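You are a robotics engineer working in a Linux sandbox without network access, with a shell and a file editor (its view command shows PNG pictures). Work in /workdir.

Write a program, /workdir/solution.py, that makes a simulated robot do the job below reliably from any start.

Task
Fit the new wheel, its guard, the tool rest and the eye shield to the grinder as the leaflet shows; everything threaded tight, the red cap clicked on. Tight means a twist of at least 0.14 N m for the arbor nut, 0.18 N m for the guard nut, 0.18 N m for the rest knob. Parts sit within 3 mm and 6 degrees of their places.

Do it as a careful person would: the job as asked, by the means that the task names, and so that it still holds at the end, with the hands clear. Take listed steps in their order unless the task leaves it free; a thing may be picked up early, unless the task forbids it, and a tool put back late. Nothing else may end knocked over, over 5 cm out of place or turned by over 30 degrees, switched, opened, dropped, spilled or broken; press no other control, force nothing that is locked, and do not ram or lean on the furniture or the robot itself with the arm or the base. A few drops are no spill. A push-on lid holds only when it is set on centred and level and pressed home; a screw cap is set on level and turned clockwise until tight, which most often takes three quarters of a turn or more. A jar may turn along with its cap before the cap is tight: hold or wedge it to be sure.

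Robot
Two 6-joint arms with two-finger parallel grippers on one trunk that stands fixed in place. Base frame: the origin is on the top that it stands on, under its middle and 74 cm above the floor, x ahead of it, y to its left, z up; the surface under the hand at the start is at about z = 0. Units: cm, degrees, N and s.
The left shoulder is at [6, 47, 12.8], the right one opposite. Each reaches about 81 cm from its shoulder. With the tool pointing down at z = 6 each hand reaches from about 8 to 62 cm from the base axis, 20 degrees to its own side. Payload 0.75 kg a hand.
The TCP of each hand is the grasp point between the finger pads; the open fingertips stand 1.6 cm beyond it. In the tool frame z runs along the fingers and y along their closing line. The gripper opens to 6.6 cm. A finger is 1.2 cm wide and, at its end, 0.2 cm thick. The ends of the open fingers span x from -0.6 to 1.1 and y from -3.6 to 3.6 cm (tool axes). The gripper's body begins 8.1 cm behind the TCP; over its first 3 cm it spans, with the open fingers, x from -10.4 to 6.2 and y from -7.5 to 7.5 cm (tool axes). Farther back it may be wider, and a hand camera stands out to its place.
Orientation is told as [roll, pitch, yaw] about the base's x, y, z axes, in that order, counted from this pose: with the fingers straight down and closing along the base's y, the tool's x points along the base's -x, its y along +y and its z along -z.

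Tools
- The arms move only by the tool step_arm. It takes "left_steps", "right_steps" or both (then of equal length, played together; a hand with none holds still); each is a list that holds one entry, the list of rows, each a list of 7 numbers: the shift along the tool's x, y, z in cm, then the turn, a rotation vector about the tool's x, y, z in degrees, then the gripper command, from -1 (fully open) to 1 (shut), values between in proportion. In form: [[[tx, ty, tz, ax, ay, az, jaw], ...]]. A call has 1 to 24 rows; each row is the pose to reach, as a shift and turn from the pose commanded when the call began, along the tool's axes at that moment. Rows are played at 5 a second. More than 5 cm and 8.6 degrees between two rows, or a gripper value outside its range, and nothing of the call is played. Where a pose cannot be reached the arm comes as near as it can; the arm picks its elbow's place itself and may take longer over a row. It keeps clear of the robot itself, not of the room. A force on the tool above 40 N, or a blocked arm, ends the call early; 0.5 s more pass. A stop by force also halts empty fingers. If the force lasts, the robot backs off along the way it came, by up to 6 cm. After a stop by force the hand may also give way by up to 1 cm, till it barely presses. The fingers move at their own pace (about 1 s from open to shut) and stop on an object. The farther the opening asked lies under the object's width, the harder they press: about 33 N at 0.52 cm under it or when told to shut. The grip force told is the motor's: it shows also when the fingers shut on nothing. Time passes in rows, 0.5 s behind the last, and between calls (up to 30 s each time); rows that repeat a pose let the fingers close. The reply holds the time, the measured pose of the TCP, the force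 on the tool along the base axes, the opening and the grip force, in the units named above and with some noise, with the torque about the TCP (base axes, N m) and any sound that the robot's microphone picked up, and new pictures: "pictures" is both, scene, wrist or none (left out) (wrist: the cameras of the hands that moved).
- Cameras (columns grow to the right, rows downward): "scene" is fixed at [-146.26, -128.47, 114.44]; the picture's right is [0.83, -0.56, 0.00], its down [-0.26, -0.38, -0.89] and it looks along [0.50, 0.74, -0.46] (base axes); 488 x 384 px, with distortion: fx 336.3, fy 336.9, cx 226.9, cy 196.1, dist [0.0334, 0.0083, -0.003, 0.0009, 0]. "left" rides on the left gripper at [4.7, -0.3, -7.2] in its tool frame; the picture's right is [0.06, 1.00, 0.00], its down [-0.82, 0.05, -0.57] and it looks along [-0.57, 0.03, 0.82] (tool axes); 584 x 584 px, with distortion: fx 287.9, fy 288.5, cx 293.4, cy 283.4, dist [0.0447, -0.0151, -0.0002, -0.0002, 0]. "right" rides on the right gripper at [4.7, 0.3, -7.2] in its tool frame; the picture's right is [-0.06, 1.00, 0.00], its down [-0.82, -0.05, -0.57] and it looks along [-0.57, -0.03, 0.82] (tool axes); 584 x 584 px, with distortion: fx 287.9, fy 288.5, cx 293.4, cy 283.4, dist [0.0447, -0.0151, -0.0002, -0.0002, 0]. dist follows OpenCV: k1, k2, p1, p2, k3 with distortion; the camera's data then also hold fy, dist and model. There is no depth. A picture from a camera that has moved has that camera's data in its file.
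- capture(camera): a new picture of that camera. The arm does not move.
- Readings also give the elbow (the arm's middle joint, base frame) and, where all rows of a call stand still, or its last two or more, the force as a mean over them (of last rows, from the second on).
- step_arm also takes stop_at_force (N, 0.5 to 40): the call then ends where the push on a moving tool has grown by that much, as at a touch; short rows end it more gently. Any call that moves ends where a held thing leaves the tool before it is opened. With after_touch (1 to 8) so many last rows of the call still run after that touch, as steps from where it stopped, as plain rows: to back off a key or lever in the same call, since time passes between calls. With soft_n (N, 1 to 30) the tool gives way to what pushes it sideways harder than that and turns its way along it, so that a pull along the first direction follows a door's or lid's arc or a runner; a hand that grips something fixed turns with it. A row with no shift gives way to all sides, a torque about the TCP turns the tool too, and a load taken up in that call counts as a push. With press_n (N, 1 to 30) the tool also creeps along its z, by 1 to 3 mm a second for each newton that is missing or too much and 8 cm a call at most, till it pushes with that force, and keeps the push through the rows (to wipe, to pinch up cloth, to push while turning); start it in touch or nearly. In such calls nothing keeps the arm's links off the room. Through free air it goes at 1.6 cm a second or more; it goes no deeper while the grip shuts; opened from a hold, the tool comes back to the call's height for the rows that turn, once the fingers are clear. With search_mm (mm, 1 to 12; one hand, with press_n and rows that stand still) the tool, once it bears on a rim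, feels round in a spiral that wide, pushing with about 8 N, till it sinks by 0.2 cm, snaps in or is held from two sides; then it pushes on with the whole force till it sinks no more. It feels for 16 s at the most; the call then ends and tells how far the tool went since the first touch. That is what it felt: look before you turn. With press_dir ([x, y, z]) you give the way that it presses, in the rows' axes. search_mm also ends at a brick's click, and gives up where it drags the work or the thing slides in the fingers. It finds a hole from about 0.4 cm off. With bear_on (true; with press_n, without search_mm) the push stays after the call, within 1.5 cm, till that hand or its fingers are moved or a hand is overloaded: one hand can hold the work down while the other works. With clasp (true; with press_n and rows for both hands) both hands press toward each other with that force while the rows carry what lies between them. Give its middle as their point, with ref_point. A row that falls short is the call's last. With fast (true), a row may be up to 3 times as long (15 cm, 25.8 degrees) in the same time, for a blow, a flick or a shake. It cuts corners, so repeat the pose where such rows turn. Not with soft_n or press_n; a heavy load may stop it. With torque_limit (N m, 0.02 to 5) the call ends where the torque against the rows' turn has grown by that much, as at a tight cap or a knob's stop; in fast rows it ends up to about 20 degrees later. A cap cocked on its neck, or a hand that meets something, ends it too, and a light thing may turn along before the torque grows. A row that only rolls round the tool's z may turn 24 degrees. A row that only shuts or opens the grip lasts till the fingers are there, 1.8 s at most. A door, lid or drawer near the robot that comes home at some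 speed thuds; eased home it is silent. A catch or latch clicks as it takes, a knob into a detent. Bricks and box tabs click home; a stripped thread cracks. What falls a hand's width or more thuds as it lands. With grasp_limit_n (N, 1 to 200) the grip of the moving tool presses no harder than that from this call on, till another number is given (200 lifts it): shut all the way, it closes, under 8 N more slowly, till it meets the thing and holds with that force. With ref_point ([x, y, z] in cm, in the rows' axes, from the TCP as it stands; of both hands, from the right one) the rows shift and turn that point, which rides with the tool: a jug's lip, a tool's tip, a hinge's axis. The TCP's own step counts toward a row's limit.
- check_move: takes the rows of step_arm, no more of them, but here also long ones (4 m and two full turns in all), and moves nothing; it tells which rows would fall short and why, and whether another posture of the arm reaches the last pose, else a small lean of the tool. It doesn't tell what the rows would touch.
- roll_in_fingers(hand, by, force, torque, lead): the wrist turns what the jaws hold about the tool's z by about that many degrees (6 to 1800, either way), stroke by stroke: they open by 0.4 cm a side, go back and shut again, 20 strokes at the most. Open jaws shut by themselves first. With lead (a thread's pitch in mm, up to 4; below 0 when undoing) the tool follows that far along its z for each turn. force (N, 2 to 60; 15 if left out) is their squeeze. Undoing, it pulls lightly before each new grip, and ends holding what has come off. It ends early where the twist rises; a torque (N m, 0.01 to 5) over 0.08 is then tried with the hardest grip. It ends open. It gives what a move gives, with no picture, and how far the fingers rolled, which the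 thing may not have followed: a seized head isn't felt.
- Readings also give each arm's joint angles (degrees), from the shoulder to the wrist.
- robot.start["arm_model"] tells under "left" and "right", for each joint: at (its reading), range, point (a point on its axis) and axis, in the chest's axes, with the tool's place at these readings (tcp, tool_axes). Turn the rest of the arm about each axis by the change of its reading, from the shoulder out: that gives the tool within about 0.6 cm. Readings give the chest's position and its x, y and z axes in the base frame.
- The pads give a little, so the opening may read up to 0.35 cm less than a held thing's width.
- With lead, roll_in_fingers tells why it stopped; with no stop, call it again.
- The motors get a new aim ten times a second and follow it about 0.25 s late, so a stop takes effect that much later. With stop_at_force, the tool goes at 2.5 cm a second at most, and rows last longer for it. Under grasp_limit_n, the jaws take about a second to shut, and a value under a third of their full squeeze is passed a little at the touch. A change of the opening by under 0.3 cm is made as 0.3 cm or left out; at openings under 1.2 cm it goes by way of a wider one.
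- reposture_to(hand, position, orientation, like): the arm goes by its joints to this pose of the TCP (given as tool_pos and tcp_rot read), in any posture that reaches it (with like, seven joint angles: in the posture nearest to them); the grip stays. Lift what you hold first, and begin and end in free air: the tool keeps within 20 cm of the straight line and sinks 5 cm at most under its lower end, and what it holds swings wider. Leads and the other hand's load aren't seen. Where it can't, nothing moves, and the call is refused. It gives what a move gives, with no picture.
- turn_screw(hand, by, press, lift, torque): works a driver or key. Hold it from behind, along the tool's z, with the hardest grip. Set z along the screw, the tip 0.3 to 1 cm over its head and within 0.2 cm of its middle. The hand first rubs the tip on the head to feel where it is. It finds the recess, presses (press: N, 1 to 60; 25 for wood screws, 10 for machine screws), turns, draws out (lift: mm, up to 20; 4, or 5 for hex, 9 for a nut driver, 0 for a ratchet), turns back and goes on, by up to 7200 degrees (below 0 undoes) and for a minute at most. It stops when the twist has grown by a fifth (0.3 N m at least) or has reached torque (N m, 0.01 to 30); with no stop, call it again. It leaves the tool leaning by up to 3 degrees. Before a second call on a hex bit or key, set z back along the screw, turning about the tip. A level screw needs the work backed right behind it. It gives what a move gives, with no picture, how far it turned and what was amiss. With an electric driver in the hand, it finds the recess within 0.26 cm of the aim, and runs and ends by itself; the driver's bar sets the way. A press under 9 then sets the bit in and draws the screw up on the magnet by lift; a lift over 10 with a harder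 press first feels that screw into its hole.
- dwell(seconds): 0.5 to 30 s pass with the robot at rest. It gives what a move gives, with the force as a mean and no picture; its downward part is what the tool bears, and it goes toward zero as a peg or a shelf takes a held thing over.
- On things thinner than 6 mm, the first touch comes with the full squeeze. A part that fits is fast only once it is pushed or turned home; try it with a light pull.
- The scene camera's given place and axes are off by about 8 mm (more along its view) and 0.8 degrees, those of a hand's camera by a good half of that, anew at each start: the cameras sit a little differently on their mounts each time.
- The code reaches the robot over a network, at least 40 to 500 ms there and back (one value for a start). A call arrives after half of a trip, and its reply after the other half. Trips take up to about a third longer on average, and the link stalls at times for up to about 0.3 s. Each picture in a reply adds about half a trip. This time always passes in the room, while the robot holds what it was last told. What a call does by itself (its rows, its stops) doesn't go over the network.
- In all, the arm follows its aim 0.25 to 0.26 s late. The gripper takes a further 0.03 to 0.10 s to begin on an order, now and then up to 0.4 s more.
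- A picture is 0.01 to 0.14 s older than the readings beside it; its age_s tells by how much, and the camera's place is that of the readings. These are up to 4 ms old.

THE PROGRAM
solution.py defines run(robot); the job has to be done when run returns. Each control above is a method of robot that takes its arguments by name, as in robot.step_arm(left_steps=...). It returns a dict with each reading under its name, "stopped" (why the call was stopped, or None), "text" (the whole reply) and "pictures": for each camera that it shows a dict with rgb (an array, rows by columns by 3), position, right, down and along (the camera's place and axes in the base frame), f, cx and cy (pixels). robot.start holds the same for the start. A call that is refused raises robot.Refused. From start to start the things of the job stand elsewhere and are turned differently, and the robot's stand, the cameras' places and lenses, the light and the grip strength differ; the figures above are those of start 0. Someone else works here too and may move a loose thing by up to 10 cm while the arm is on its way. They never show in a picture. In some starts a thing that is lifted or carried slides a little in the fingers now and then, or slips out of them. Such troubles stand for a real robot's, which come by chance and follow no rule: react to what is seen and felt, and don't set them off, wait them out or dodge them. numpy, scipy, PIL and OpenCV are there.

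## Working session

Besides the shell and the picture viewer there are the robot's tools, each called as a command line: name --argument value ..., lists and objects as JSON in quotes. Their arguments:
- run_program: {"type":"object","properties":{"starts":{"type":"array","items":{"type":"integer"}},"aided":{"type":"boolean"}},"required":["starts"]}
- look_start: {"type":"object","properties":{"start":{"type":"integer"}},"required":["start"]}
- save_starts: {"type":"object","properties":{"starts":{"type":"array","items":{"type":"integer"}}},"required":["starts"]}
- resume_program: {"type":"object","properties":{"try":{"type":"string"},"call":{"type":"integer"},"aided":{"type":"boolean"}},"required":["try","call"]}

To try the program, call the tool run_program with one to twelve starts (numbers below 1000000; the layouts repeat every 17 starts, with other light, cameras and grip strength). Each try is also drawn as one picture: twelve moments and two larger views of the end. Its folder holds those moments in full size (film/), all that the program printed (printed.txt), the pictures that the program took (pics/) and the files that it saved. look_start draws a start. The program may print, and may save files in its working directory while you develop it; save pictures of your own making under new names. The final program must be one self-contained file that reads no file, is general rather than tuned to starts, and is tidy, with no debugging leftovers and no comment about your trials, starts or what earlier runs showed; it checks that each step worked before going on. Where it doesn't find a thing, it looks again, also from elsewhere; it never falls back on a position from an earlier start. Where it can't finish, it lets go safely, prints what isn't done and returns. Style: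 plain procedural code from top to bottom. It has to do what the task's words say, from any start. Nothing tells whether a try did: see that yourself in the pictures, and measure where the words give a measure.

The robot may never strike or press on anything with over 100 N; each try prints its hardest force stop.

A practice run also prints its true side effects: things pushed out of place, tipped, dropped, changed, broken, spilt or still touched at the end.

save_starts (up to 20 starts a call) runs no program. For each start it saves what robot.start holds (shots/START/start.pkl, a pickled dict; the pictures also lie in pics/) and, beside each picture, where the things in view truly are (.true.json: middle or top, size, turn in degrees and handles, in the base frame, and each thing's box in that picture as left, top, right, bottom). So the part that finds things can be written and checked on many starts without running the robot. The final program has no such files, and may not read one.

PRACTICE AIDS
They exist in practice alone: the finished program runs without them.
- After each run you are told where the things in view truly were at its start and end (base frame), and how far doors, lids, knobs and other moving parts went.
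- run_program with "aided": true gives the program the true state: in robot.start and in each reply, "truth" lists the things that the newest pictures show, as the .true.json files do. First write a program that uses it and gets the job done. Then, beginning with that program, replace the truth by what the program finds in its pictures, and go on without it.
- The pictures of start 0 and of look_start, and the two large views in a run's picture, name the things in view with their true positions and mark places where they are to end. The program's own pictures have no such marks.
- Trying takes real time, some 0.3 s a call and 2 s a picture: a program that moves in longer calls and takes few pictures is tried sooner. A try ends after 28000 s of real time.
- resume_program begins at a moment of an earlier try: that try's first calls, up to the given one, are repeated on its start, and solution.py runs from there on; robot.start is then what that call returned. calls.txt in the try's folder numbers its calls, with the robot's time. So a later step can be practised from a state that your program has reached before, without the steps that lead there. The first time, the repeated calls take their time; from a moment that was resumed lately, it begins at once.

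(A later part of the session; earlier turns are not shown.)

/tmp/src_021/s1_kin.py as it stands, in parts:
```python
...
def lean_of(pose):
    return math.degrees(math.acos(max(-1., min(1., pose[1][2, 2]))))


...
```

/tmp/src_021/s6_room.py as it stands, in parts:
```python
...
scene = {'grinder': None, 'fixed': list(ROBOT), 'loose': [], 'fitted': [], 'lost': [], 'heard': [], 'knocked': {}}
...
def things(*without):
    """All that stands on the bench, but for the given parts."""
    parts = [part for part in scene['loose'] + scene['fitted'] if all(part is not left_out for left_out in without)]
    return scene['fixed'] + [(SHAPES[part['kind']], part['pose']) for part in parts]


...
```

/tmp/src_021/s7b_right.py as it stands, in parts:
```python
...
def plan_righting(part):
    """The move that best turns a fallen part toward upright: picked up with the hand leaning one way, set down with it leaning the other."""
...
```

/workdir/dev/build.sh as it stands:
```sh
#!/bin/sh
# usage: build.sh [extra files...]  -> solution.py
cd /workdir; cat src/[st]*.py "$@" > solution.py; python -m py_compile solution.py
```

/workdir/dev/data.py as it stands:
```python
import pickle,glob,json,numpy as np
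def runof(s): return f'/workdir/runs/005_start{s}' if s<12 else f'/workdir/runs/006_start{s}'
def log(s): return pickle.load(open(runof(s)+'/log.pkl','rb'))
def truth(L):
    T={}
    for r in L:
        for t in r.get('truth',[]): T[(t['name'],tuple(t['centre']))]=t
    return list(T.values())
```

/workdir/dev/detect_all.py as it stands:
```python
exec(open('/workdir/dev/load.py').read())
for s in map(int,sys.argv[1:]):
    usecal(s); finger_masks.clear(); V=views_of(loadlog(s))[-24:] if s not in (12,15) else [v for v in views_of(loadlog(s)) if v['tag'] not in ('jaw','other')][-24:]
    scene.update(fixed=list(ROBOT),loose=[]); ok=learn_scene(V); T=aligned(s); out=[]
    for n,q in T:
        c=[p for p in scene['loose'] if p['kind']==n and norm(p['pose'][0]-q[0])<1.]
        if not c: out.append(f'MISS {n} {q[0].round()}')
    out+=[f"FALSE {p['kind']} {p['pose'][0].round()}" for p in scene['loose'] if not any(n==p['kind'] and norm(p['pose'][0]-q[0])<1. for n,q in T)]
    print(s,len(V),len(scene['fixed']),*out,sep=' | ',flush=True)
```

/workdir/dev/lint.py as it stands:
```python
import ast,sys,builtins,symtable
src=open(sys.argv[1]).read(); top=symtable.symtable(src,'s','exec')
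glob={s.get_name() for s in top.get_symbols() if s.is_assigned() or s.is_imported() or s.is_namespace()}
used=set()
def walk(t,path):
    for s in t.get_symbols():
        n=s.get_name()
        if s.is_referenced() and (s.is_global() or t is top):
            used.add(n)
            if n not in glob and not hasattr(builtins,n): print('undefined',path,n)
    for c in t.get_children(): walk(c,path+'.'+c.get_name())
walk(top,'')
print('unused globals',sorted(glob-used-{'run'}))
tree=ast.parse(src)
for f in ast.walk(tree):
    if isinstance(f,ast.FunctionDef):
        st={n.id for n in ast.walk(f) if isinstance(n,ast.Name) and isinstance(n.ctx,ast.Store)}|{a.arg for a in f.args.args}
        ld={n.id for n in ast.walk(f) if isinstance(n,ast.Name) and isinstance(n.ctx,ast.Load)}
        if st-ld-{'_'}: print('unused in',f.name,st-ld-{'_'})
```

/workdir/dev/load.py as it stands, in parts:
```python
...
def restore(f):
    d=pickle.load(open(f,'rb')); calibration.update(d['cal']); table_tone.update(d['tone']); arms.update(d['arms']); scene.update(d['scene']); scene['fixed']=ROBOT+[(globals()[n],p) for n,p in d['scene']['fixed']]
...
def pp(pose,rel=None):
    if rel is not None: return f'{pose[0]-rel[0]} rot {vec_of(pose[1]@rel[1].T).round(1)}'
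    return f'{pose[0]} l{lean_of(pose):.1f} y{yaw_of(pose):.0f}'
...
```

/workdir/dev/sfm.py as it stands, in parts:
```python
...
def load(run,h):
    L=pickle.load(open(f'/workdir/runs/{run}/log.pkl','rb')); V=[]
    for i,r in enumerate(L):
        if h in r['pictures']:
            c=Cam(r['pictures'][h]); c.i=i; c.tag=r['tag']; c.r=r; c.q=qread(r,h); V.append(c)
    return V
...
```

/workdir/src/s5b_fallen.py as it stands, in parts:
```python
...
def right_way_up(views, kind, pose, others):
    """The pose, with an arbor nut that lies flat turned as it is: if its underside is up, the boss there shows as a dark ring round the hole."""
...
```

```bash
cd /workdir; cat > /tmp/t19.py <<'E'
exec(open('/workdir/dev/load.py').read())
for r,n in (('019_start1',180),('019_start1',184),('019_start10',187),('019_start10',190),('021_start107',232),('021_start107',237),('019_start6',318),('019_start6',322),('019_start9',125),('019_start9',130),('021_start112',255)):
    d=pickle.load(open(f'runs/{r}/search{n:03d}.pkl','rb')); restore(f'runs/{r}/scene{n:03d}.pkl'); p=d['found'][0][1]
    q=right_way_up(d['views'],'arbor nut',p,things()); q2=right_way_up(d['views'],'arbor nut',q,things()); print(r,n,pp(p),pp(q),pp(q2),[t['tilt'] for t in d['truth']][:1])
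    if lean_of(q)>90 and n in (184,237):
        part={'kind':'arbor nut','pose':q}; scene['loose'].append(part); m=plan_righting(part); print('   ',m['cost'],m['hand'],m['grasp']['tilt'],m['grasp']['width'],pp(m['to']))
E
export OMP_NUM_THREADS=1; (python /tmp/t19.py > /tmp/o0; python dev/detect_all.py 0 1 2 3 4 5 6 >> /tmp/o0) & python dev/detect_all.py 7 8 9 10 11 12 13 14 15 16 > /tmp/o1; wait; cut -c1-200 /tmp/o0 /tmp/o1
```

```text
019_start1 180 [ 12.16 -17.86  -0.  ] l0.0 y0 [ 12.16 -17.86   1.2 ] l180.0 y0 [ 12.16 -17.86   1.2 ] l180.0 y0 [180]
019_start1 184 [ 12.17 -17.91   0.  ] l0.0 y0 [ 12.17 -17.91   1.2 ] l180.0 y0 [ 12.17 -17.91   1.2 ] l180.0 y0 [180]
    14.981233938273926 right -130.0 3.0 [23.67 -9.43  1.47] l90.0 y-150
019_start10 187 [ 23.1  -11.96  -0.  ] l0.0 y0 [ 23.1  -11.96   1.2 ] l180.0 y0 [ 23.1  -11.96   1.2 ] l180.0 y0 [180]
019_start10 190 [ 23.11 -12.04  -0.  ] l0.0 y0 [ 23.11 -12.04   1.2 ] l180.0 y0 [ 23.11 -12.04   1.2 ] l180.0 y0 [180]
021_start107 232 [11.02 -8.69  0.  ] l0.0 y-0 [11.02 -8.69  1.2 ] l180.0 y0 [11.02 -8.69  1.2 ] l180.0 y0 [11]
021_start107 237 [10.99 -8.71 -0.  ] l0.0 y0 [10.99 -8.71  1.2 ] l180.0 y0 [10.99 -8.71  1.2 ] l180.0 y0 [180]
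    15.534023171650762 right 145.0 3.0 [16.11 23.35  1.47] l90.0 y-170
019_start6 318 [22.3  -0.34 -0.  ] l0.0 y0 [22.3  -0.34 -0.  ] l0.0 y0 [22.3  -0.34 -0.  ] l0.0 y0 [0]
019_start6 322 [22.42 -0.24  0.  ] l0.0 y-0 [22.42 -0.24  0.  ] l0.0 y0 [22.42 -0.24  0.  ] l0.0 y0 [0]
019_start9 125 [44.29 -1.25 -0.  ] l0.0 y-0 [44.29 -1.25 -0.  ] l0.0 y0 [44.29 -1.25 -0.  ] l0.0 y0 [0]
019_start9 130 [44.28 -1.24 -0.  ] l0.0 y-0 [44.28 -1.24 -0.  ] l0.0 y0 [44.28 -1.24 -0.  ] l0.0 y0 [0]
021_start112 255 [38.94  6.86 16.43] l0.7 y-0 [38.93  6.87 16.43] l0.0 y0 [38.93  6.87 16.43] l0.0 y0 [0]
0 | 24 | 6
1 | 24 | 6 | FALSE block [49. 13.  0.]
2 | 24 | 6
3 | 24 | 6
4 | 24 | 6
5 | 24 | 6
6 | 24 | 6
7 | 24 | 6 | FALSE peg board [ 32. -34.  -0.]
8 | 24 | 6
9 | 24 | 6
10 | 24 | 6
11 | 24 | 6
12 | 24 | 6
13 | 24 | 6 | FALSE cap [15. 19. -0.]
14 | 24 | 6
15 | 24 | 6
16 | 24 | 6
```

```bash
cd /workdir; sh dev/build.sh dev/dbg.py dev/drop2.py; python dev/lint.py solution.py; rm -rf /tmp/src_022; cp -r src /tmp/src_022
```

```text
unused globals ['restore', 'shot', 'z']
unused in started {'robot'}
```

run_program --starts '[111,106,110,108,107,115,117,118]' --aided true

```text
start 111: the program ran to its end; ended at 1230 s after 381 calls; force stops 0; side effects: none; picture: runs/022_start111/film.png
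truly, at the start (base frame, cm): guard back middle [41.0, 24.3, 0.7], turned -83.0 degrees; shaft collar middle [22.7, 7.7, 0.5], turned -120.0 degrees; wheel flange middle [11.3, 32.6, 0.4], turned -59.0 degrees; wheel flange middle [4.4, 13.8, 0.4], turned -52.0 degrees; wheel bush middle [17.8, 9.8, 0.8], turned 29.0 degrees; new grinding wheel middle [38.2, 44.7, 3.8], turned -80.0 degrees; guard sleeve middle [23.4, 2.0, 2.3], turned -79.0 degrees; guard sleeve middle [31.0, -20.9, 2.3], turned 2.0 degrees; guard sleeve middle [19.5, -43.5, 2.3], turned 145.0 degrees; guard hood middle [40.7, -18.5, 3.1], turned -90.0 degrees; tool rest middle [29.0, -46.2, 2.6], turned 52.0 degrees; eye shield middle [25.0, 33.4, 2.4], turned 6.0 degrees; arbor nut middle [51.7, 5.2, 0.6], turned -88.0 degrees; guard nut middle [17.4, -34.1, 0.8], turned 10.0 degrees; guard nut middle [44.0, -38.5, 0.8], turned -99.0 degrees; rest knob middle [23.9, -13.3, 1.3], turned 65.0 degrees
truly, at the end (base frame, cm): guard back middle [37.2, 3.0, 13.2], turned -90.0 degrees; new grinding wheel middle [35.3, 3.0, 15.5], turned -45.0 degrees; guard hood middle [40.7, -18.5, 3.1], turned -90.0 degrees; tool rest middle [29.0, -46.2, 2.6], turned 52.0 degrees; spark guard middle [15.1, -28.0, 2.1], turned 144.0 degrees; eye shield middle [25.0, 33.4, 2.4], turned 6.0 degrees; guard nut middle [17.4, -34.1, 0.8], turned 10.0 degrees; guard nut middle [44.0, -38.5, 0.8], turned -99.0 degrees; rest knob middle [23.9, -13.3, 1.3], turned 65.0 degrees; peg board middle [31.8, -34.5, 1.4], turned -90.0 degrees; wheel block middle [38.2, 44.7, 1.5], turned -80.0 degrees; swivel head middle [35.0, 74.5, 3.3], turned -90.0 degrees; wheel end leaflet middle [59.3, -26.3, 13.3], turned -90.0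 degrees
Not done: sleeve, hood, guard nut, guard nut, guard nut, tool rest, knob, spark guard, eye shield, cap.

start 106: the program ran to its end; ended at 2661 s after 881 calls; force stops 0; side effects: none; picture: runs/022_start106/film.png
truly, at the start (base frame, cm): motor bearing middle [15.1, -3.0, 0.6], turned 95.0 degrees; guard back middle [55.5, 17.5, 0.7], turned -82.0 degrees; shaft collar middle [27.2, -19.0, 0.5], turned 71.0 degrees; wheel flange middle [37.2, 8.8, 0.4], turned 42.0 degrees; wheel flange middle [29.3, 5.2, 0.4], turned -18.0 degrees; new grinding wheel middle [33.4, 25.6, 3.8], turned -57.0 degrees; guard sleeve middle [32.5, -17.2, 2.3], turned 92.0 degrees; guard sleeve middle [39.8, -50.4, 2.3], turned 16.0 degrees; guard sleeve middle [35.7, -22.1, 2.3], turned -134.0 degrees; guard hood middle [45.7, -23.5, 3.1], turned -90.0 degrees; tool rest middle [25.9, -27.6, 2.6], turned 23.0 degrees; spark guard middle [28.9, -11.7, 2.1], turned -118.0 degrees; eye shield middle [8.2, 26.7, 2.4], turned 125.0 degrees; arbor nut middle [20.7, 19.1, 0.6], turned -70.0 degrees; guard nut middle [47.1, -35.4, 0.8], turned -138.0 degrees; post cap middle [34.3, -18.7, 0.7], turned -4.0 degrees
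truly, at the end (base frame, cm): guard back middle [42.2, -2.0, 13.2], turned -90.0 degrees; wheel flange middle [40.3, -2.0, 16.7], turned 10.0 degrees; new grinding wheel middle [40.3, -2.1, 15.5], turned 136.0 degrees; guard sleeve middle [48.4, -1.9, 15.0], turned 23.0 degrees; guard sleeve middle [36.9, -9.4, 15.0], turned -89.0 degrees; guard sleeve middle [36.9, 5.4, 15.0], turned -39.0 degrees; guard hood middle [42.2, -2.0, 15.9], turned -90.0 degrees; tool rest middle [31.6, -6.0, 15.1], turned -87.0 degrees; spark guard middle [33.2, 3.5, 14.6], turned -88.0 degrees; eye shield middle [30.2, 2.2, 15.7], turned -90.0 degrees; guard nut middle [36.9, 5.4, 18.4], turned 87.0 degrees; guard nut middle [36.9, -9.3, 18.4], turned -123.0 degrees; guard nut middle [48.4, -2.0, 18.4], turned -132.0 degrees; post cap middle [32.5, 4.2, 18.8], turned -41.0 degrees; peg board middle [36.8, -39.5, 1.4], turned -90.0 degrees; wheel block middle [33.4, 25.6, 1.5], turned -57.0 degrees
All parts are fitted.

start 110: the program ran to its end; ended at 2379 s after 772 calls; force stops 0; side effects: none; picture: runs/022_start110/film.png
truly, at the start (base frame, cm): motor bearing middle [26.4, 11.4, 0.6], turned -1.0 degrees; guard back middle [52.5, 13.2, 0.7], turned -1.0 degrees; wheel flange middle [15.0, 16.7, 0.4], turned -46.0 degrees; wheel flange middle [36.3, 15.8, 0.4], turned -177.0 degrees; new grinding wheel middle [45.2, 37.2, 3.8], turned -112.0 degrees; guard sleeve middle [42.9, -50.3, 2.3], turned 55.0 degrees; guard sleeve middle [45.2, -45.9, 2.3], turned -48.0 degrees; guard hood middle [43.0, -21.7, 3.1], turned 99.0 degrees; tool rest middle [26.0, -20.0, 2.6], turned -3.0 degrees; spark guard middle [17.9, -36.0, 2.1], turned 172.0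 degrees; eye shield middle [19.6, 7.1, 2.4], turned -167.0 degrees; arbor nut middle [34.1, 25.4, 0.6], turned -33.0 degrees; rest knob middle [49.3, -39.5, 1.3], turned -35.0 degrees; post cap middle [49.0, -5.9, 0.7], turned -103.0 degrees; peg board middle [36.8, -39.5, 1.4], turned -90.0 degrees; wheel end leaflet middle [64.4, -35.5, 13.3], turned -91.0 degrees
truly, at the end (base frame, cm): guard back middle [42.2, -2.0, 13.2], turned -90.0 degrees; new grinding wheel middle [40.3, -2.1, 15.5], turned 81.0 degrees; guard sleeve middle [36.9, 5.4, 15.0], turned 47.0 degrees; guard sleeve middle [48.4, -1.9, 15.0], turned 118.0 degrees; guard hood middle [42.2, -2.1, 15.9], turned -90.0 degrees; tool rest middle [31.6, -6.0, 15.1], turned -89.0 degrees; spark guard middle [33.2, 3.5, 14.6], turned -90.0 degrees; eye shield middle [30.1, 2.3, 15.7], turned -90.0 degrees; guard nut middle [36.9, 5.4, 18.4], turned -48.0 degrees; guard nut middle [48.4, -2.0, 18.4], turned -132.0 degrees; guard nut middle [36.9, -9.3, 18.4], turned 48.0 degrees; rest knob middle [30.9, -7.4, 14.5], turned 51.0 degrees; post cap middle [32.5, 4.2, 18.8], turned 64.0 degrees; peg board middle [36.8, -39.5, 1.4], turned -90.0 degrees; wheel block middle [45.3, 37.2, 1.5], turned -112.0 degrees; swivel head middle [40.0, 69.5, 3.3], turned -90.0 degrees
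All parts are fitted.

start 108: the program ran to its end; ended at 2775 s after 865 calls; force stops 0; side effects: none; picture: runs/022_start108/film.png
truly, at the start (base frame, cm): motor bearing middle [24.1, 5.9, 0.6], turned -21.0 degrees; guard back middle [47.3, 20.2, 0.7], turned 163.0 degrees; wheel flange middle [8.2, 8.5, 0.4], turned -135.0 degrees; wheel flange middle [33.0, 14.4, 0.4], turned 178.0 degrees; new grinding wheel middle [30.1, 41.5, 3.8], turned -105.0 degrees; guard sleeve middle [36.4, -46.0, 2.3], turned 84.0 degrees; guard hood middle [40.2, -17.6, 3.1], turned -89.0 degrees; tool rest middle [19.7, -17.3, 2.6], turned 131.0 degrees; spark guard middle [29.0, -46.4, 2.1], turned 114.0 degrees; eye shield middle [0.4, 19.6, 2.4], turned -55.0 degrees; arbor nut middle [18.0, 4.8, 0.6], turned -107.0 degrees; guard nut middle [27.2, 12.4, 0.8], turned 78.0 degrees; guard nut middle [49.6, 0.0, 0.8], turned -19.0 degrees; rest knob middle [44.8, -31.7, 1.3], turned -131.0 degrees; post cap middle [22.2, 18.7, 0.7], turned 154.0 degrees; wheel block middle [30.1, 41.5, 1.5], turned -105.0 degrees
truly, at the end (base frame, cm): guard back middle [37.2, 3.0, 13.2], turned -90.0 degrees; new grinding wheel middle [35.2, 3.0, 15.5], turned -71.0 degrees; guard sleeve middle [31.9, 10.4, 15.0], turned 73.0 degrees; guard sleeve middle [31.9, -4.3, 15.0], turned -172.0 degrees; guard hood middle [37.2, 3.0, 15.9], turned -90.0 degrees; tool rest middle [26.7, -1.0, 15.1], turned -88.0 degrees; spark guard middle [28.2, 8.5, 14.6], turned -90.0 degrees; eye shield middle [25.2, 7.2, 15.7], turned -88.0 degrees; guard nut middle [31.9, -4.3, 18.4], turned 55.0 degrees; guard nut middle [31.9, 10.3, 18.4], turned 107.0 degrees;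 rest knob middle [25.9, -2.4, 14.5], turned -43.0 degrees; post cap middle [27.5, 9.2, 18.8], turned 168.0 degrees; wheel block middle [30.1, 41.5, 1.5], turned -105.0 degrees; peg board middle [31.8, -34.5, 1.4], turned -90.0 degrees; swivel head middle [35.0, 74.4, 3.3], turned -90.0 degrees
All parts are fitted.

start 107: the program ran to its end; ended at 2875 s after 809 calls; force stops 0; side effects: none; picture: runs/022_start107/film.png
truly, at the start (base frame, cm): guard back middle [47.5, 24.5, 0.7], turned -5.0 degrees; shaft collar middle [47.3, 11.6, 0.5], turned 35.0 degrees; wheel flange middle [25.0, 19.9, 0.4], turned 146.0 degrees; wheel flange middle [33.4, 17.9, 0.4], turned -3.0 degrees; wheel bush middle [26.6, 5.8, 0.8], turned -100.0 degrees; new grinding wheel middle [45.2, 42.5, 3.8], turned -86.0 degrees; guard sleeve middle [27.1, -21.1, 2.3], turned -5.0 degrees; guard sleeve middle [25.6, -38.5, 2.3], turned -131.0 degrees; guard sleeve middle [24.3, -24.2, 2.3], turned 106.0 degrees; guard hood middle [38.2, -16.6, 3.1], turned -97.0 degrees; tool rest middle [12.9, -27.1, 2.6], turned -62.0 degrees; spark guard middle [19.7, -18.2, 2.1], turned 142.0 degrees; eye shield middle [23.2, 39.9, 2.4], turned -56.0 degrees; arbor nut middle [24.0, -6.2, 0.6], turned 67.0 degrees; guard nut middle [39.7, 12.0, 0.8], turned -47.0 degrees; guard nut middle [16.9, -5.4, 0.8], turned -137.0 degrees
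truly, at the end (base frame, cm): new grinding wheel middle [35.3, 2.9, 15.5], turned -49.0 degrees; guard hood middle [37.2, 3.1, 15.9], turned -90.0 degrees; tool rest middle [26.6, -1.0, 15.1], turned -89.0 degrees; spark guard middle [28.2, 8.5, 14.6], turned -89.0 degrees; eye shield middle [25.2, 7.2, 15.7], turned -89.0 degrees; rest knob middle [25.9, -2.4, 14.5], turned -44.0 degrees; peg board middle [31.8, -34.5, 1.4], turned -90.0 degrees; wheel block middle [45.2, 42.5, 1.5], turned -86.0 degrees; swivel head middle [35.0, 74.4, 3.3], turned -90.0 degrees
All parts are fitted.

start 115: the program ran to its end; ended at 3322 s after 901 calls; force stops 1, the hardest at 63 N; side effects: none; picture: runs/022_start115/film.png
truly, at the start (base frame, cm): motor bearing middle [29.1, 33.0, 0.6], turned -54.0 degrees; guard back middle [47.2, 19.7, 0.7], turned -31.0 degrees; shaft collar middle [25.5, -6.0, 0.5], turned 132.0 degrees; wheel flange middle [9.1, 27.1, 0.4], turned -61.0 degrees; wheel flange middle [17.0, 10.6, 0.4], turned -165.0 degrees; wheel bush middle [21.9, 4.9, 0.8], turned -173.0 degrees; new grinding wheel middle [36.0, 42.3, 3.8], turned -110.0 degrees; guard sleeve middle [23.4, -42.8, 2.3], turned 167.0 degrees; guard sleeve middle [41.6, -33.4, 2.3], turned 50.0 degrees; guard hood middle [28.4, -17.2, 3.1], turned -177.0 degrees; tool rest middle [24.6, -30.9, 2.6], turned 51.0 degrees; spark guard middle [13.5, -10.5, 2.1], turned -69.0 degrees; eye shield middle [23.4, 24.1, 2.4], turned -136.0 degrees; arbor nut middle [10.6, 11.3, 0.6], turned -11.0 degrees; guard nut middle [26.6, 5.8, 0.8], turned 18.0 degrees; guard nut middle [10.3, -18.6, 0.8], turned 164.0 degrees
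truly, at the end (base frame, cm): guard back middle [37.2, 3.0, 13.2], turned -90.0 degrees; new grinding wheel middle [35.2, 3.0, 15.5], turned -76.0 degrees; guard sleeve middle [31.9, 10.3, 15.0], turned -135.0 degrees; guard sleeve middle [31.8, -4.4, 15.0], turned -154.0 degrees; guard hood middle [37.2, 3.0, 15.9], turned -90.0 degrees; tool rest middle [26.7, -1.0, 15.1], turned -88.0 degrees; spark guard middle [28.2, 8.5, 14.6], turned -90.0 degrees; eye shield middle [25.1, 7.3, 15.7], turned -91.0 degrees; guard nut middle [31.9, 10.4, 18.4], turned 43.0 degrees; guard nut middle [43.4, 3.0, 18.4], turned -23.0 degrees; guard nut middle [31.9, -4.3, 18.4], turned 160.0 degrees; rest knob middle [25.9, -2.4, 14.5], turned 48.0 degrees; post cap middle [27.5, 9.2, 18.8], turned -55.0 degrees; wheel block middle [35.9, 42.2, 1.5], turned -111.0 degrees; peg board middle [31.8, -34.5, 1.4], turned -90.0 degrees; swivel head middle [35.0, 74.5, 3.3], turned -90.0 degrees
All parts are fitted.

start 117: the program ran to its end; ended at 1570 s after 429 calls; force stops 0; side effects: front crown was pushed out of place; picture: runs/022_start117/film.png
truly, at the start (base frame, cm): motor bearing middle [35.7, 25.2, 0.6], turned 110.0 degrees; guard back middle [52.6, 18.9, 0.7], turned -158.0 degrees; shaft collar middle [22.1, -13.6, 0.5], turned 162.0 degrees; wheel flange middle [16.1, 37.7, 0.4], turned 88.0 degrees; wheel flange middle [8.0, 9.1, 0.4], turned -12.0 degrees; wheel bush middle [34.5, 12.1, 0.8], turned 178.0 degrees; new grinding wheel middle [28.1, 27.3, 3.8], turned -92.0 degrees; guard sleeve middle [20.8, -7.3, 2.3], turned 105.0 degrees; guard sleeve middle [36.6, -49.1, 2.3], turned -153.0 degrees; guard sleeve middle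 [44.8, -35.2, 2.3], turned -93.0 degrees; guard hood middle [44.1, -20.4, 3.1], turned -90.0 degrees; tool rest middle [46.8, -46.9, 2.6], turned 66.0 degrees; spark guard middle [16.1, -8.4, 2.1], turned 104.0 degrees; eye shield middle [3.5, 19.5, 2.4], turned -94.0 degrees; arbor nut middle [25.8, 9.0, 0.6], turned 112.0 degrees; guard nut middle [28.5, -37.3, 0.8], turned 20.0 degrees
truly, at the end (base frame, cm): guard back middle [42.2, -2.0, 13.2], turned -90.0 degrees; wheel flange middle [40.2, -2.0, 16.7], turned -113.0 degrees; new grinding wheel middle [40.2, -2.0, 15.5], turned -20.0 degrees; guard sleeve middle [48.4, -1.9, 15.1], turned -144.0 degrees; guard hood middle [44.5, -21.1, 3.1], turned -101.0 degrees; tool rest middle [46.8, -46.9, 2.6], turned 66.0 degrees; spark guard middle [16.1, -8.4, 2.1], turned 104.0 degrees; eye shield middle [3.5, 19.5, 2.4], turned -94.0 degrees; arbor nut middle [40.3, -2.0, 17.8], turned -171.0 degrees; guard nut middle [15.0, -27.9, 0.8], turned -15.0 degrees; guard nut middle [28.5, -37.3, 0.8], turned 20.0 degrees; rest knob middle [26.8, -5.5, 1.3], turned -19.0 degrees; peg board middle [36.8, -39.5, 1.4], turned -90.0 degrees; wheel block middle [28.1, 27.3, 1.5], turned -92.0 degrees; swivel head middle [46.6, 67.3, 3.3], turned 26.0 degrees
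Not done: sleeve, hood, guard nut, guard nut, guard nut, tool rest, knob, spark guard, eye shield, cap.

start 118: the program ran to its end; ended at 1621 s after 531 calls; force stops 0; side effects: none; picture: runs/022_start118/film.png
truly, at the start (base frame, cm): guard back middle [56.2, 12.7, 0.7], turned -88.0 degrees; shaft collar middle [28.3, -11.3, 0.5], turned 50.0 degrees; wheel flange middle [26.7, 39.1, 0.4], turned -97.0 degrees; wheel bush middle [14.9, -26.9, 0.8], turned -52.0 degrees; new grinding wheel middle [36.2, 35.2, 3.8], turned -85.0 degrees; guard sleeve middle [36.3, -47.1, 2.3], turned -40.0 degrees; guard sleeve middle [18.2, -33.1, 2.3], turned -78.0 degrees; guard hood middle [45.2, -21.8, 3.1], turned -89.0 degrees; tool rest middle [6.7, -28.6, 2.6], turned 5.0 degrees; spark guard middle [25.8, -3.6, 2.1], turned -82.0 degrees; eye shield middle [21.6, 30.6, 2.4], turned -41.0 degrees; arbor nut middle [28.4, 19.3, 0.6], turned -65.0 degrees; guard nut middle [23.5, -29.0, 0.8], turned -111.0 degrees; guard nut middle [31.2, 7.4, 0.8], turned 50.0 degrees; guard nut middle [33.6, -23.5, 0.8], turned 14.0 degrees; post cap middle [52.3, 0.2, 0.7], turned 29.0 degrees
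truly, at the end (base frame, cm): guard back middle [42.1, -2.0, 13.2], turned -90.0 degrees; wheel flange middle [40.3, -2.0, 16.7], turned 12.0 degrees; new grinding wheel middle [40.3, -2.0, 15.5], turned -84.0 degrees; guard sleeve middle [36.9, 5.3, 15.0], turned -174.0 degrees; guard hood middle [42.2, -2.0, 15.9], turned -90.0 degrees; tool rest middle [6.7, -28.6, 2.6], turned 5.0 degrees; spark guard middle [25.8, -3.6, 2.1], turned -82.0 degrees; eye shield middle [21.6, 30.6, 2.4], turned -41.0 degrees; guard nut middle [36.9, 5.4, 18.4], turned -161.0 degrees; rest knob middle [43.5, -39.3, 1.3], turned -4.0 degrees; peg board middle [36.8, -39.5, 1.4], turned -90.0 degrees; swivel head middle [40.0, 69.5, 3.3], turned -90.0 degrees
Not done: guard nut, tool rest, knob, spark guard, eye shield, cap.
```

```bash
cd /workdir; f(){ grep -E '####|LOST|search|no plan|no route|=====|STEP|END|seen|!' runs/022_start$1/out.txt | grep -v 'torque grew' | sed -e "s/'//g" -e 's/  */ /g' | cut -c1-210; }; echo 111; f 111 | tail -18; echo 117; f 117 | sed -n '/STEP 7/,$p'; echo 118; f 118 | tail -14; echo 115; grep -n -B8 -A10 'force' runs/022_start115/out.txt | cut -c1-200 | head -60
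```

```text
111
297 seen 0.71 [ 0.02 -0.03 0.02] rot [ 0.5 -0. 0. ] true [31.9, 10.3] z12.8 y-17 t0
297 STEP 9 sleeve 1514
297 ===== sleeve 2.43 left 65.0 [32.69 15.52 0.47] l89.8 y38 True 1515 118
316 search sleeve [36.08 17.9 0.07] 3 [(0.82, [36.17 18.01 0. ] l0.0 y-0), (0.66, [36.18 18.04 1.2 ] l0.0 y-0), (0.22, [35.3 19.29 1.2 ] l0.0 y0)] true [36.9, 18.2] z0.0 y-27 t0
319 search sleeve [36.17 18.01 2.25] 3 [(0.79, [36.17 18.03 -0. ] l0.0 y0), (0.29, [34.99 14.14 0.73] l93.8 y-161), (0.27, [36.24 18.49 0.34] l84.7 y-58)] true [36.9, 18.2] z0.0 y-27 t0
319 ===== sleeve 1.33 left 30.0 [36.17 18.03 -0. ] l0.0 y-168 1604 123
327 #### drop sleeve 3.5
327 LOST left [32.07 -1.09 21.76] l5.5 y-81
333 search sleeve [32.07 -1.09 21.76] 3 [(0.38, [ 47.17 -17.63 0.03] l9.1 y1), (0.37, [ 46.92 -17.43 1.2 ] l0.0 y0), (0.34, [ 47.13 -11.29 1.2 ] l0.0 y-0)] true [43.4, 3.1] z12.8 y117 t0
338 search sleeve [ 47.48 -17.8 2.26] 3 [(0.36, [ 49.09 -15.8 1.2 ] l0.0 y-0)] true [43.4, 3.1] z12.8 y117 t0
344 search sleeve [31. -4.41 12.9 ] 3 [(0.41, [30.16 -0.9 16.83] l90.7 y-180), (0.41, [29.87 -0.93 16.99] l91.8 y-172), (0.41, [30.24 -0.89 16.79] l90.8 y-179)] true [31.0, 1.4] z16.0 y-180 t90
357 search sleeve [0. 0. 0.] 24 [(0.46, [49.9 -9.5 1.2] l0.0 y-0), (0.45, [ 49.36 -13.97 1.2 ] l0.0 y0), (0.43, [ 48.9 -17.01 1.2 ] l0.0 y-0)] true 
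362 search sleeve [49.9 -9.5 3.45] 3 [(0.51, [ 49.43 -14.8 1.2 ] l0.0 y0), (0.47, [ 49.47 -12.65 1.2 ] l0.0 y0), (0.46, [ 49.41 -11.72 -0. ] l0.0 y0)] true [43.4, 3.1] z12.8 y117 t0
362 ===== sleeve 0.7 right 20.0 [ 49.43 -14.8 1.2 ] l0.0 y0 1835 152
375 search sleeve [ 50.06 -13.8 1.2 ] 3 [(0.4, [49.47 -8.18 1.2 ] l0.0 y-0), (0.4, [49.59 -8.05 -0. ] l0.0 y-0), (0.38, [52.19 -5.3 1.2 ] l0.0 y0)] true [43.4, 3.1] z12.8 y117 t0
380 search sleeve [49.47 -8.18 3.45] 3 [(0.52, [49.44 -9.04 0.2 ] l12.7 y2), (0.46, [49.28 -9.83 -0.17] l14.6 y-0), (0.45, [49.47 -9.77 -0. ] l0.0 y0)] true [43.4, 3.1] z12.8 y117 t0
380 no plan
381 END 10 [sleeve, hood, guard nut, guard nut, guard nut, tool rest, knob, spark guard, eye shield, cap] 1903
117
290 STEP 7 arbor nut 1626
290 ===== sleeve 2.41 right 40.0 [ 45.19 -35.06 -0. ] l0.0 y96 1627 127
315 seen 0.82 [ 0.04 0.05 -0.07] rot [-0.3 0.6 0. ] true [48.4, -1.9] z12.8 y-144 t0
315 STEP 8 sleeve 1714
315 ===== sleeve 0.69 left 20.0 [21.11 -7.18 -0. ] l0.0 y-72 1715 131
324 #### drop sleeve 0.0
324 LOST left [37.21 5.54 21.14] l0.1 y-36
328 search sleeve [37.21 5.54 21.14] 3 [(0.14, [14.78 13.9 1.2 ] l0.0 y-0), (0.08, [15.81 14.27 -0. ] l0.0 y0), (0.06, [17.28 14.87 1.2 ] l0.0 y-0)] true [36.9, 5.4] z12.8 y149 t0
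333 search sleeve [37.2 5.56 12.9 ] 3 [(0.9, [37.23 5.59 12.9 ] l0.6 y0), (0.9, [37.23 5.59 12.9 ] l0.6 y0), (0.9, [37.23 5.59 12.9 ] l0.6 y0)] true [36.9, 5.4] z12.8 y149 t0
333 STEP 9 sleeve 1802
333 ===== sleeve 0.47 right 10.0 [ 37.05 -48.97 -0. ] l0.0 y0 1803 149
342 #### drop sleeve 6.1
342 LOST right [ 40.73 -14.39 19.56] l0.2 y42
343 ! step_arm {heard: thud}
346 search sleeve [ 40.73 -14.39 19.56] 3 [(0.43, [ 39.25 -12.43 1.2 ] l0.0 y0), (0.2, [ 51.8 -32.88 1.2 ] l0.0 y0), (0.19, [ 52.57 -32.83 -0. ] l0.0 y0)] true [40.4, -14.4] z4.7 y-116 t0
350 search sleeve [ 39.25 -12.43 3.45] 3 [(0.51, [ 38.55 -15.01 0. ] l0.0 y0), (0.3, [ 37.51 -14.6 1.2 ] l0.0 y0), (0.2, [ 37.43 -14.67 0. ] l0.0 y-0)] true [40.4, -14.4] z4.7 y-116 t0
350 ===== sleeve 9.13 right 50.0 [ 38.55 -15.01 0. ] l0.0 y24 1887 157
361 search sleeve [ 39.47 -14.49 0. ] 3 [] true [41.9, -14.6] z4.7 y-128 t0
374 search sleeve [0. 0. 0.] 24 [(0.4, [ 55.27 -19.55 -0. ] l0.0 y0), (0.38, [ 54.77 -19.98 1.2 ] l0.0 y0), (0.31, [ 53.89 -17.95 -0. ] l0.0 y-0)] true [41.9, -14.6] z4.7 y-128 t0
377 search sleeve [ 55.27 -19.55 2.25] 2 [(0.28, [ 52.13 -20.29 1.2 ] l0.0 y0), (0.23, [ 53.49 -18.75 -0. ] l0.0 y-0), (0.09, [ 51.66 -20.78 -0. ] l0.0 y-0)] true [41.9, -14.6] z4.7 y-128 t0
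383 search sleeve [55. 0. 0.] 3 [(0.46, [ 55.18 -19.02 0. ] l0.0 y-0), (0.36, [ 54.76 -18.98 1.2 ] l0.0 y-0), (0.27, [ 53.45 -16.09 0. ] l0.0 y0)] true [41.9, -14.6] z4.7 y-128 t0
386 search sleeve [ 55.18 -19.02 2.25] 2 [(0.28, [ 52.61 -20.42 1.2 ] l0.0 y-0), (0.25, [ 53.53 -18.63 -0. ] l0.0 y-0), (0.08, [ 51.61 -20.97 -0. ] l0.0 y-0)] true [41.9, -14.6] z4.7 y-128 t0
392 search sleeve [ 6. 22. 0.] 3 [(0.31, [-2.31 4.7 -0. ] l0.0 y0), (0.28, [-4.79 3.33 0. ] l0.0 y-0), (0.27, [-2.62 4.85 1.2 ] l0.0 y-0)] true [41.9, -14.6] z4.7 y-128 t0
398 search sleeve [ 6. -22. 0.] 3 [(0.34, [-5.77 -1.98 -0. ] l0.0 y0), (0.33, [-5.83 -2.61 1.2 ] l0.0 y0), (0.33, [ -5.63 -37.2 1.2 ] l0.0 y-0)] true [41.9, -14.6] z4.7 y-128 t0
401 search sleeve [ 54. -30. 0.] 3 [(0.4, [ 55.69 -19.97 1.2 ] l0.0 y0), (0.21, [ 43.86 -27.32 1.2 ] l0.0 y-0)] true [41.9, -14.6] z4.7 y-128 t0
403 search sleeve [ 55.69 -19.97 3.45] 2 [(0.31, [ 54.99 -20.72 1.2 ] l0.0 y-0), (0.25, [ 53.69 -18.84 0. ] l0.0 y0), (0.25, [ 52.92 -20.74 1.2 ] l0.0 y0)] true [41.9, -14.6] z4.7 y-128 t0
407 search sleeve [54. 30. 0.] 3 [] true [48.4, -1.9] z12.8 y-144 t0
412 search sleeve [ 20. -64. 0.] 3 [(0.34, [ 3.73 -60.77 0.77] l92.8 y-75), (0.31, [ -0.79 -60.73 0.52] l88.6 y81), (0.3, [ 0.4 -60.76 0.81] l91.5 y100)] true [41.9, -14.6] z4.7 y-128 t0
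416 search sleeve [ 42. -62. 0.] 3 [(0.39, [ 56.14 -46.87 1.2 ] l0.0 y-0), (0.36, [ 55.58 -48.27 0. ] l0.0 y0), (0.35, [ 56.17 -54.62 1.2 ] l0.0 y0)] true [41.9, -14.6] z4.7 y-128 t0
419 search sleeve [ 56.14 -46.87 3.45] 3 [(0.35, [ 55.8 -40.79 -0.02] l13.1 y-0), (0.33, [ 55.37 -50.44 1.2 ] l0.0 y-0), (0.3, [ 56.22 -49.32 -0.11] l10.8 y1)] true [41.9, -14.6] z4.7 y-128 t0
424 search sleeve [26. 48. 0.] 3 [(0.4, [42.86 69.33 0. ] l0.0 y-0), (0.39, [42.71 69.13 1.2 ] l0.0 y-0), (0.32, [36.36 69.23 0. ] l0.0 y-0)] true [48.4, -1.9] z12.8 y-144 t0
428 search sleeve [42.86 69.33 2.25] 3 [(0.36, [41.46 71.26 1.2 ] l0.0 y-0), (0.34, [42.85 71.13 -0. ] l0.0 y-0), (0.33, [48.44 71.78 0.44] l87.9 y33)] true [48.4, -1.9] z12.8 y-144 t0
429 END 10 [sleeve, hood, guard nut, guard nut, guard nut, tool rest, knob, spark guard, eye shield, cap] 2299
118
367 seen 0.74 [ 0.01 0.03 -0. ] rot [-0.1 0.2 -0.1] true [42.2, -2.0] z12.9 y-90 t0
367 STEP 11 hood 1733
367 ===== guard nut 2.8 right 40.0 [ 33.38 -23.42 -0. ] l0.0 y132 1733 147
376 #### drop guard nut 2.6
376 LOST right [47.17 -4.42 20.64] l2.6 y84
377 ! step_arm {heard: thud}
382 search guard nut [47.17 -4.42 20.64] 3 [(0.8, [50.64 -8.57 1.11] l89.1 y41), (0.65, [50.66 -8.05 0.46] l52.8 y2), (0.64, [50.69 -8.13 0.53] l53.3 y12)] true [50.3, -8.0] z-0.4 y39 t90
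385 search guard nut [49.97 -7.76 1.13] 2 [(0.79, [50.63 -8.61 1.12] l89.5 y40), (0.62, [49.08 -6.85 1.08] l89.8 y-141), (0.58, [50.68 -8.02 0.53] l55.4 y20)] true [50.3, -8.0] z-0.4 y39 t90
385 ===== guard nut 2.8 right 40.0 [ 23.36 -28.95 0. ] l0.0 y132 1807 155
458 STEP 12 guard nut 2299
458 ===== guard nut 2.47 left 40.0 [30.93 7.44 -0. ] l0.0 y-84 2301 160
529 STEP 13 guard nut 2820
529 no plan
531 END 14 [guard nut, tool rest, knob, spark guard, eye shield, cap] 2826
115
196-238 search arbor nut [31.11  7.01 24.6 ] 3 [(-0.02, '[27.34  5.57  1.33] l92.9 y32'), (-0.02, '[25.99  4.7   1.23] l83.6 y22')] true [29.5, 9.5] z11.6 y-76 t157
197-243 search arbor nut [34.95  2.79 17.2 ] 3 [(0.71, '[29.02  9.08 12.4 ] l22.3 y-1'), (0.52, '[29.3   9.43 13.54] l167.7 y-1'), (0.46, '[29.31  9.4  13.5 ] l177.2 y-0')] true [29.5, 9.5] z11.6 y-76
198-243 ===== arbor nut 3.7 left 35.0 [29.02  9.08 12.4 ] l22.3 y-1 True 1405 170
199-246   close 0.49 0.72 [29.32  9.4  12.4 ] l22.3 y-0 true [29.5, 9.5] z11.6 y-76 t157
200-247   close 0.51 0.73 [29.47  9.61 12.4 ] l22.3 y3 true [29.5, 9.5] z11.6 y-76 t157
201-249   near [-0.07 -0.06  0.59] F [0.3 1.3 8.9] T [-0.1   0.   -0.17] w 4.11 g 0.1
202-250   near [-0.05 -0.2   0.56] F [-3.   2.4  8.7] T [-0.19 -0.05 -0.03] w 4.11 g 0.1
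203-251   near [ 0.03 -0.23  0.59] F [-3.1  0.7  6.8] T [-0.15 -0.02  0.01] w 4.11 g 0.1
204:253   ! step_arm stopped in row 9 (left hand): the force on the tool passed its limit at 63 N (the readings are from after the stop); the commanded pose is now the measured one
205-253 LOST left [31.09  9.14 13.88] l21.1 y6
206-257 search arbor nut [31.09  9.14 13.88] 3 [(0.82, '[12.07  7.46  0.  ] l0.0 y0'), (0.68, '[12.02  7.47  1.28] l179.6 y0')] true [12.3, 7.6] z0.0 y-90 t180
207-261 search arbor nut [12.07  7.46  0.66] 3 [(0.79, '[11.99  7.58 -0.  ] l0.0 y0'), (0.67, '[12.    7.53  1.19] l179.1 y-0'), (0.42, '[11.68  8.03  1.34] l85.8 y-117')] true [12.3, 7.6] z0.0 y-90 t
208-261 ===== arbor nut 15.11 left 145.0 [11.99  7.58  1.2 ] l180.0 y0 True 1506 177
209-264   close 0.61 0.66 [11.93  7.57  1.2 ] l180.0 y0 true [12.3, 7.6] z0.0 y-90 t180
210-265   close 0.55 0.62 [11.95  7.56  1.2 ] l180.0 y-0 true [12.3, 7.6] z0.0 y-90 t180
211-267   near [ 0.16 -0.01  0.08] F [ 0.8 10.2  6.9] T [ 0.17  0.26 -0.24] w 4.08 g 0.6
212-269 picked F [-0.5 -0.2 -5.2] T [-0.14 -0.11  0.12] w 2.83 g 29.9 [-0.11  0.    0.03] rot [-0.2 -0.4  0.1]
213-275   put [-0.06 -0.04  0.05] F [-7.7  2.9  6.1] T [ 0.   -0.07  0.08] w 2.83 g 30.0
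214-279 search arbor nut [36.44 20.38  1.52] 3 [(0.75, '[35.14 19.65  1.54] l91.7 y-104'), (0.74, '[35.13 19.65  1.48] l91.7 y-66'), (0.69, '[36.29 20.64  1.6 ] l90.8 y123')] true [36.1, 20.5] z-0.5 y
```

```bash
cd /workdir; ls; ls src dev; wc src/*; cat dev/build.sh
```

```text
__pycache__
dev
pics
runs
shots
solution.py
src
start0
dev:
align.pkl
base0.py
build.sh
cal0.pkl
cal1.pkl
cal10.pkl
cal11.pkl
cal12.pkl
cal13.pkl
cal14.pkl
cal15.pkl
cal16.pkl
cal2.pkl
cal3.pkl
cal4.pkl
cal5.pkl
cal6.pkl
cal7.pkl
cal8.pkl
cal9.pkl
camu.py
data.py
dbg.py
detect_all.py
drop.py
drop2.py
e1.py
e2.py
e3.py
e4.py
e5.py
e6.py
ed.py
ev.py
f.py
fit_close.py
fit_finger.py
fit_grinder.py
fit_parts.py
gp.pkl
lag.py
lint.py
load.py
lp.pkl
m.py
mkstate.py
mont.py
nuts.py
o.sh
sfm.py
truth.pkl
v.py
x2.py
x_base.py
x_survey.py
z.py
zr.py

src:
s1_kin.py
s2a_solids.py
s2b_hand.py
s2c_models.py
s3_cam.py
s3b_fit.py
s4_cal.py
s5_find.py
s5b_fallen.py
s6_room.py
s6b_move.py
s7_plan.py
s7b_right.py
s8_survey.py
s9_handle.py
t1_job.py
   174    781   6057 src/s1_kin.py
   139    949   7861 src/s2a_solids.py
    23    193   1428 src/s2b_hand.py
    76    555   4901 src/s2c_models.py
    60    338   2709 src/s3_cam.py
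   151   1157   8594 src/s3b_fit.py
   138    997   8075 src/s4_cal.py
   219   1669  13326 src/s5_find.py
   129   1246   9124 src/s5b_fallen.py
   177   1251   8894 src/s6_room.py
   159    911   7792 src/s6b_move.py
   207   1740  13004 src/s7_plan.py
    94    858   6128 src/s7b_right.py
   136    920   7014 src/s8_survey.py
   319   2101  16830 src/s9_handle.py
   269   1667  13639 src/t1_job.py
  2470  17333 135376 total
#!/bin/sh
# usage: build.sh [extra files...]  -> solution.py
cd /workdir; cat src/[st]*.py "$@" > solution.py; python -m py_compile solution.py
```

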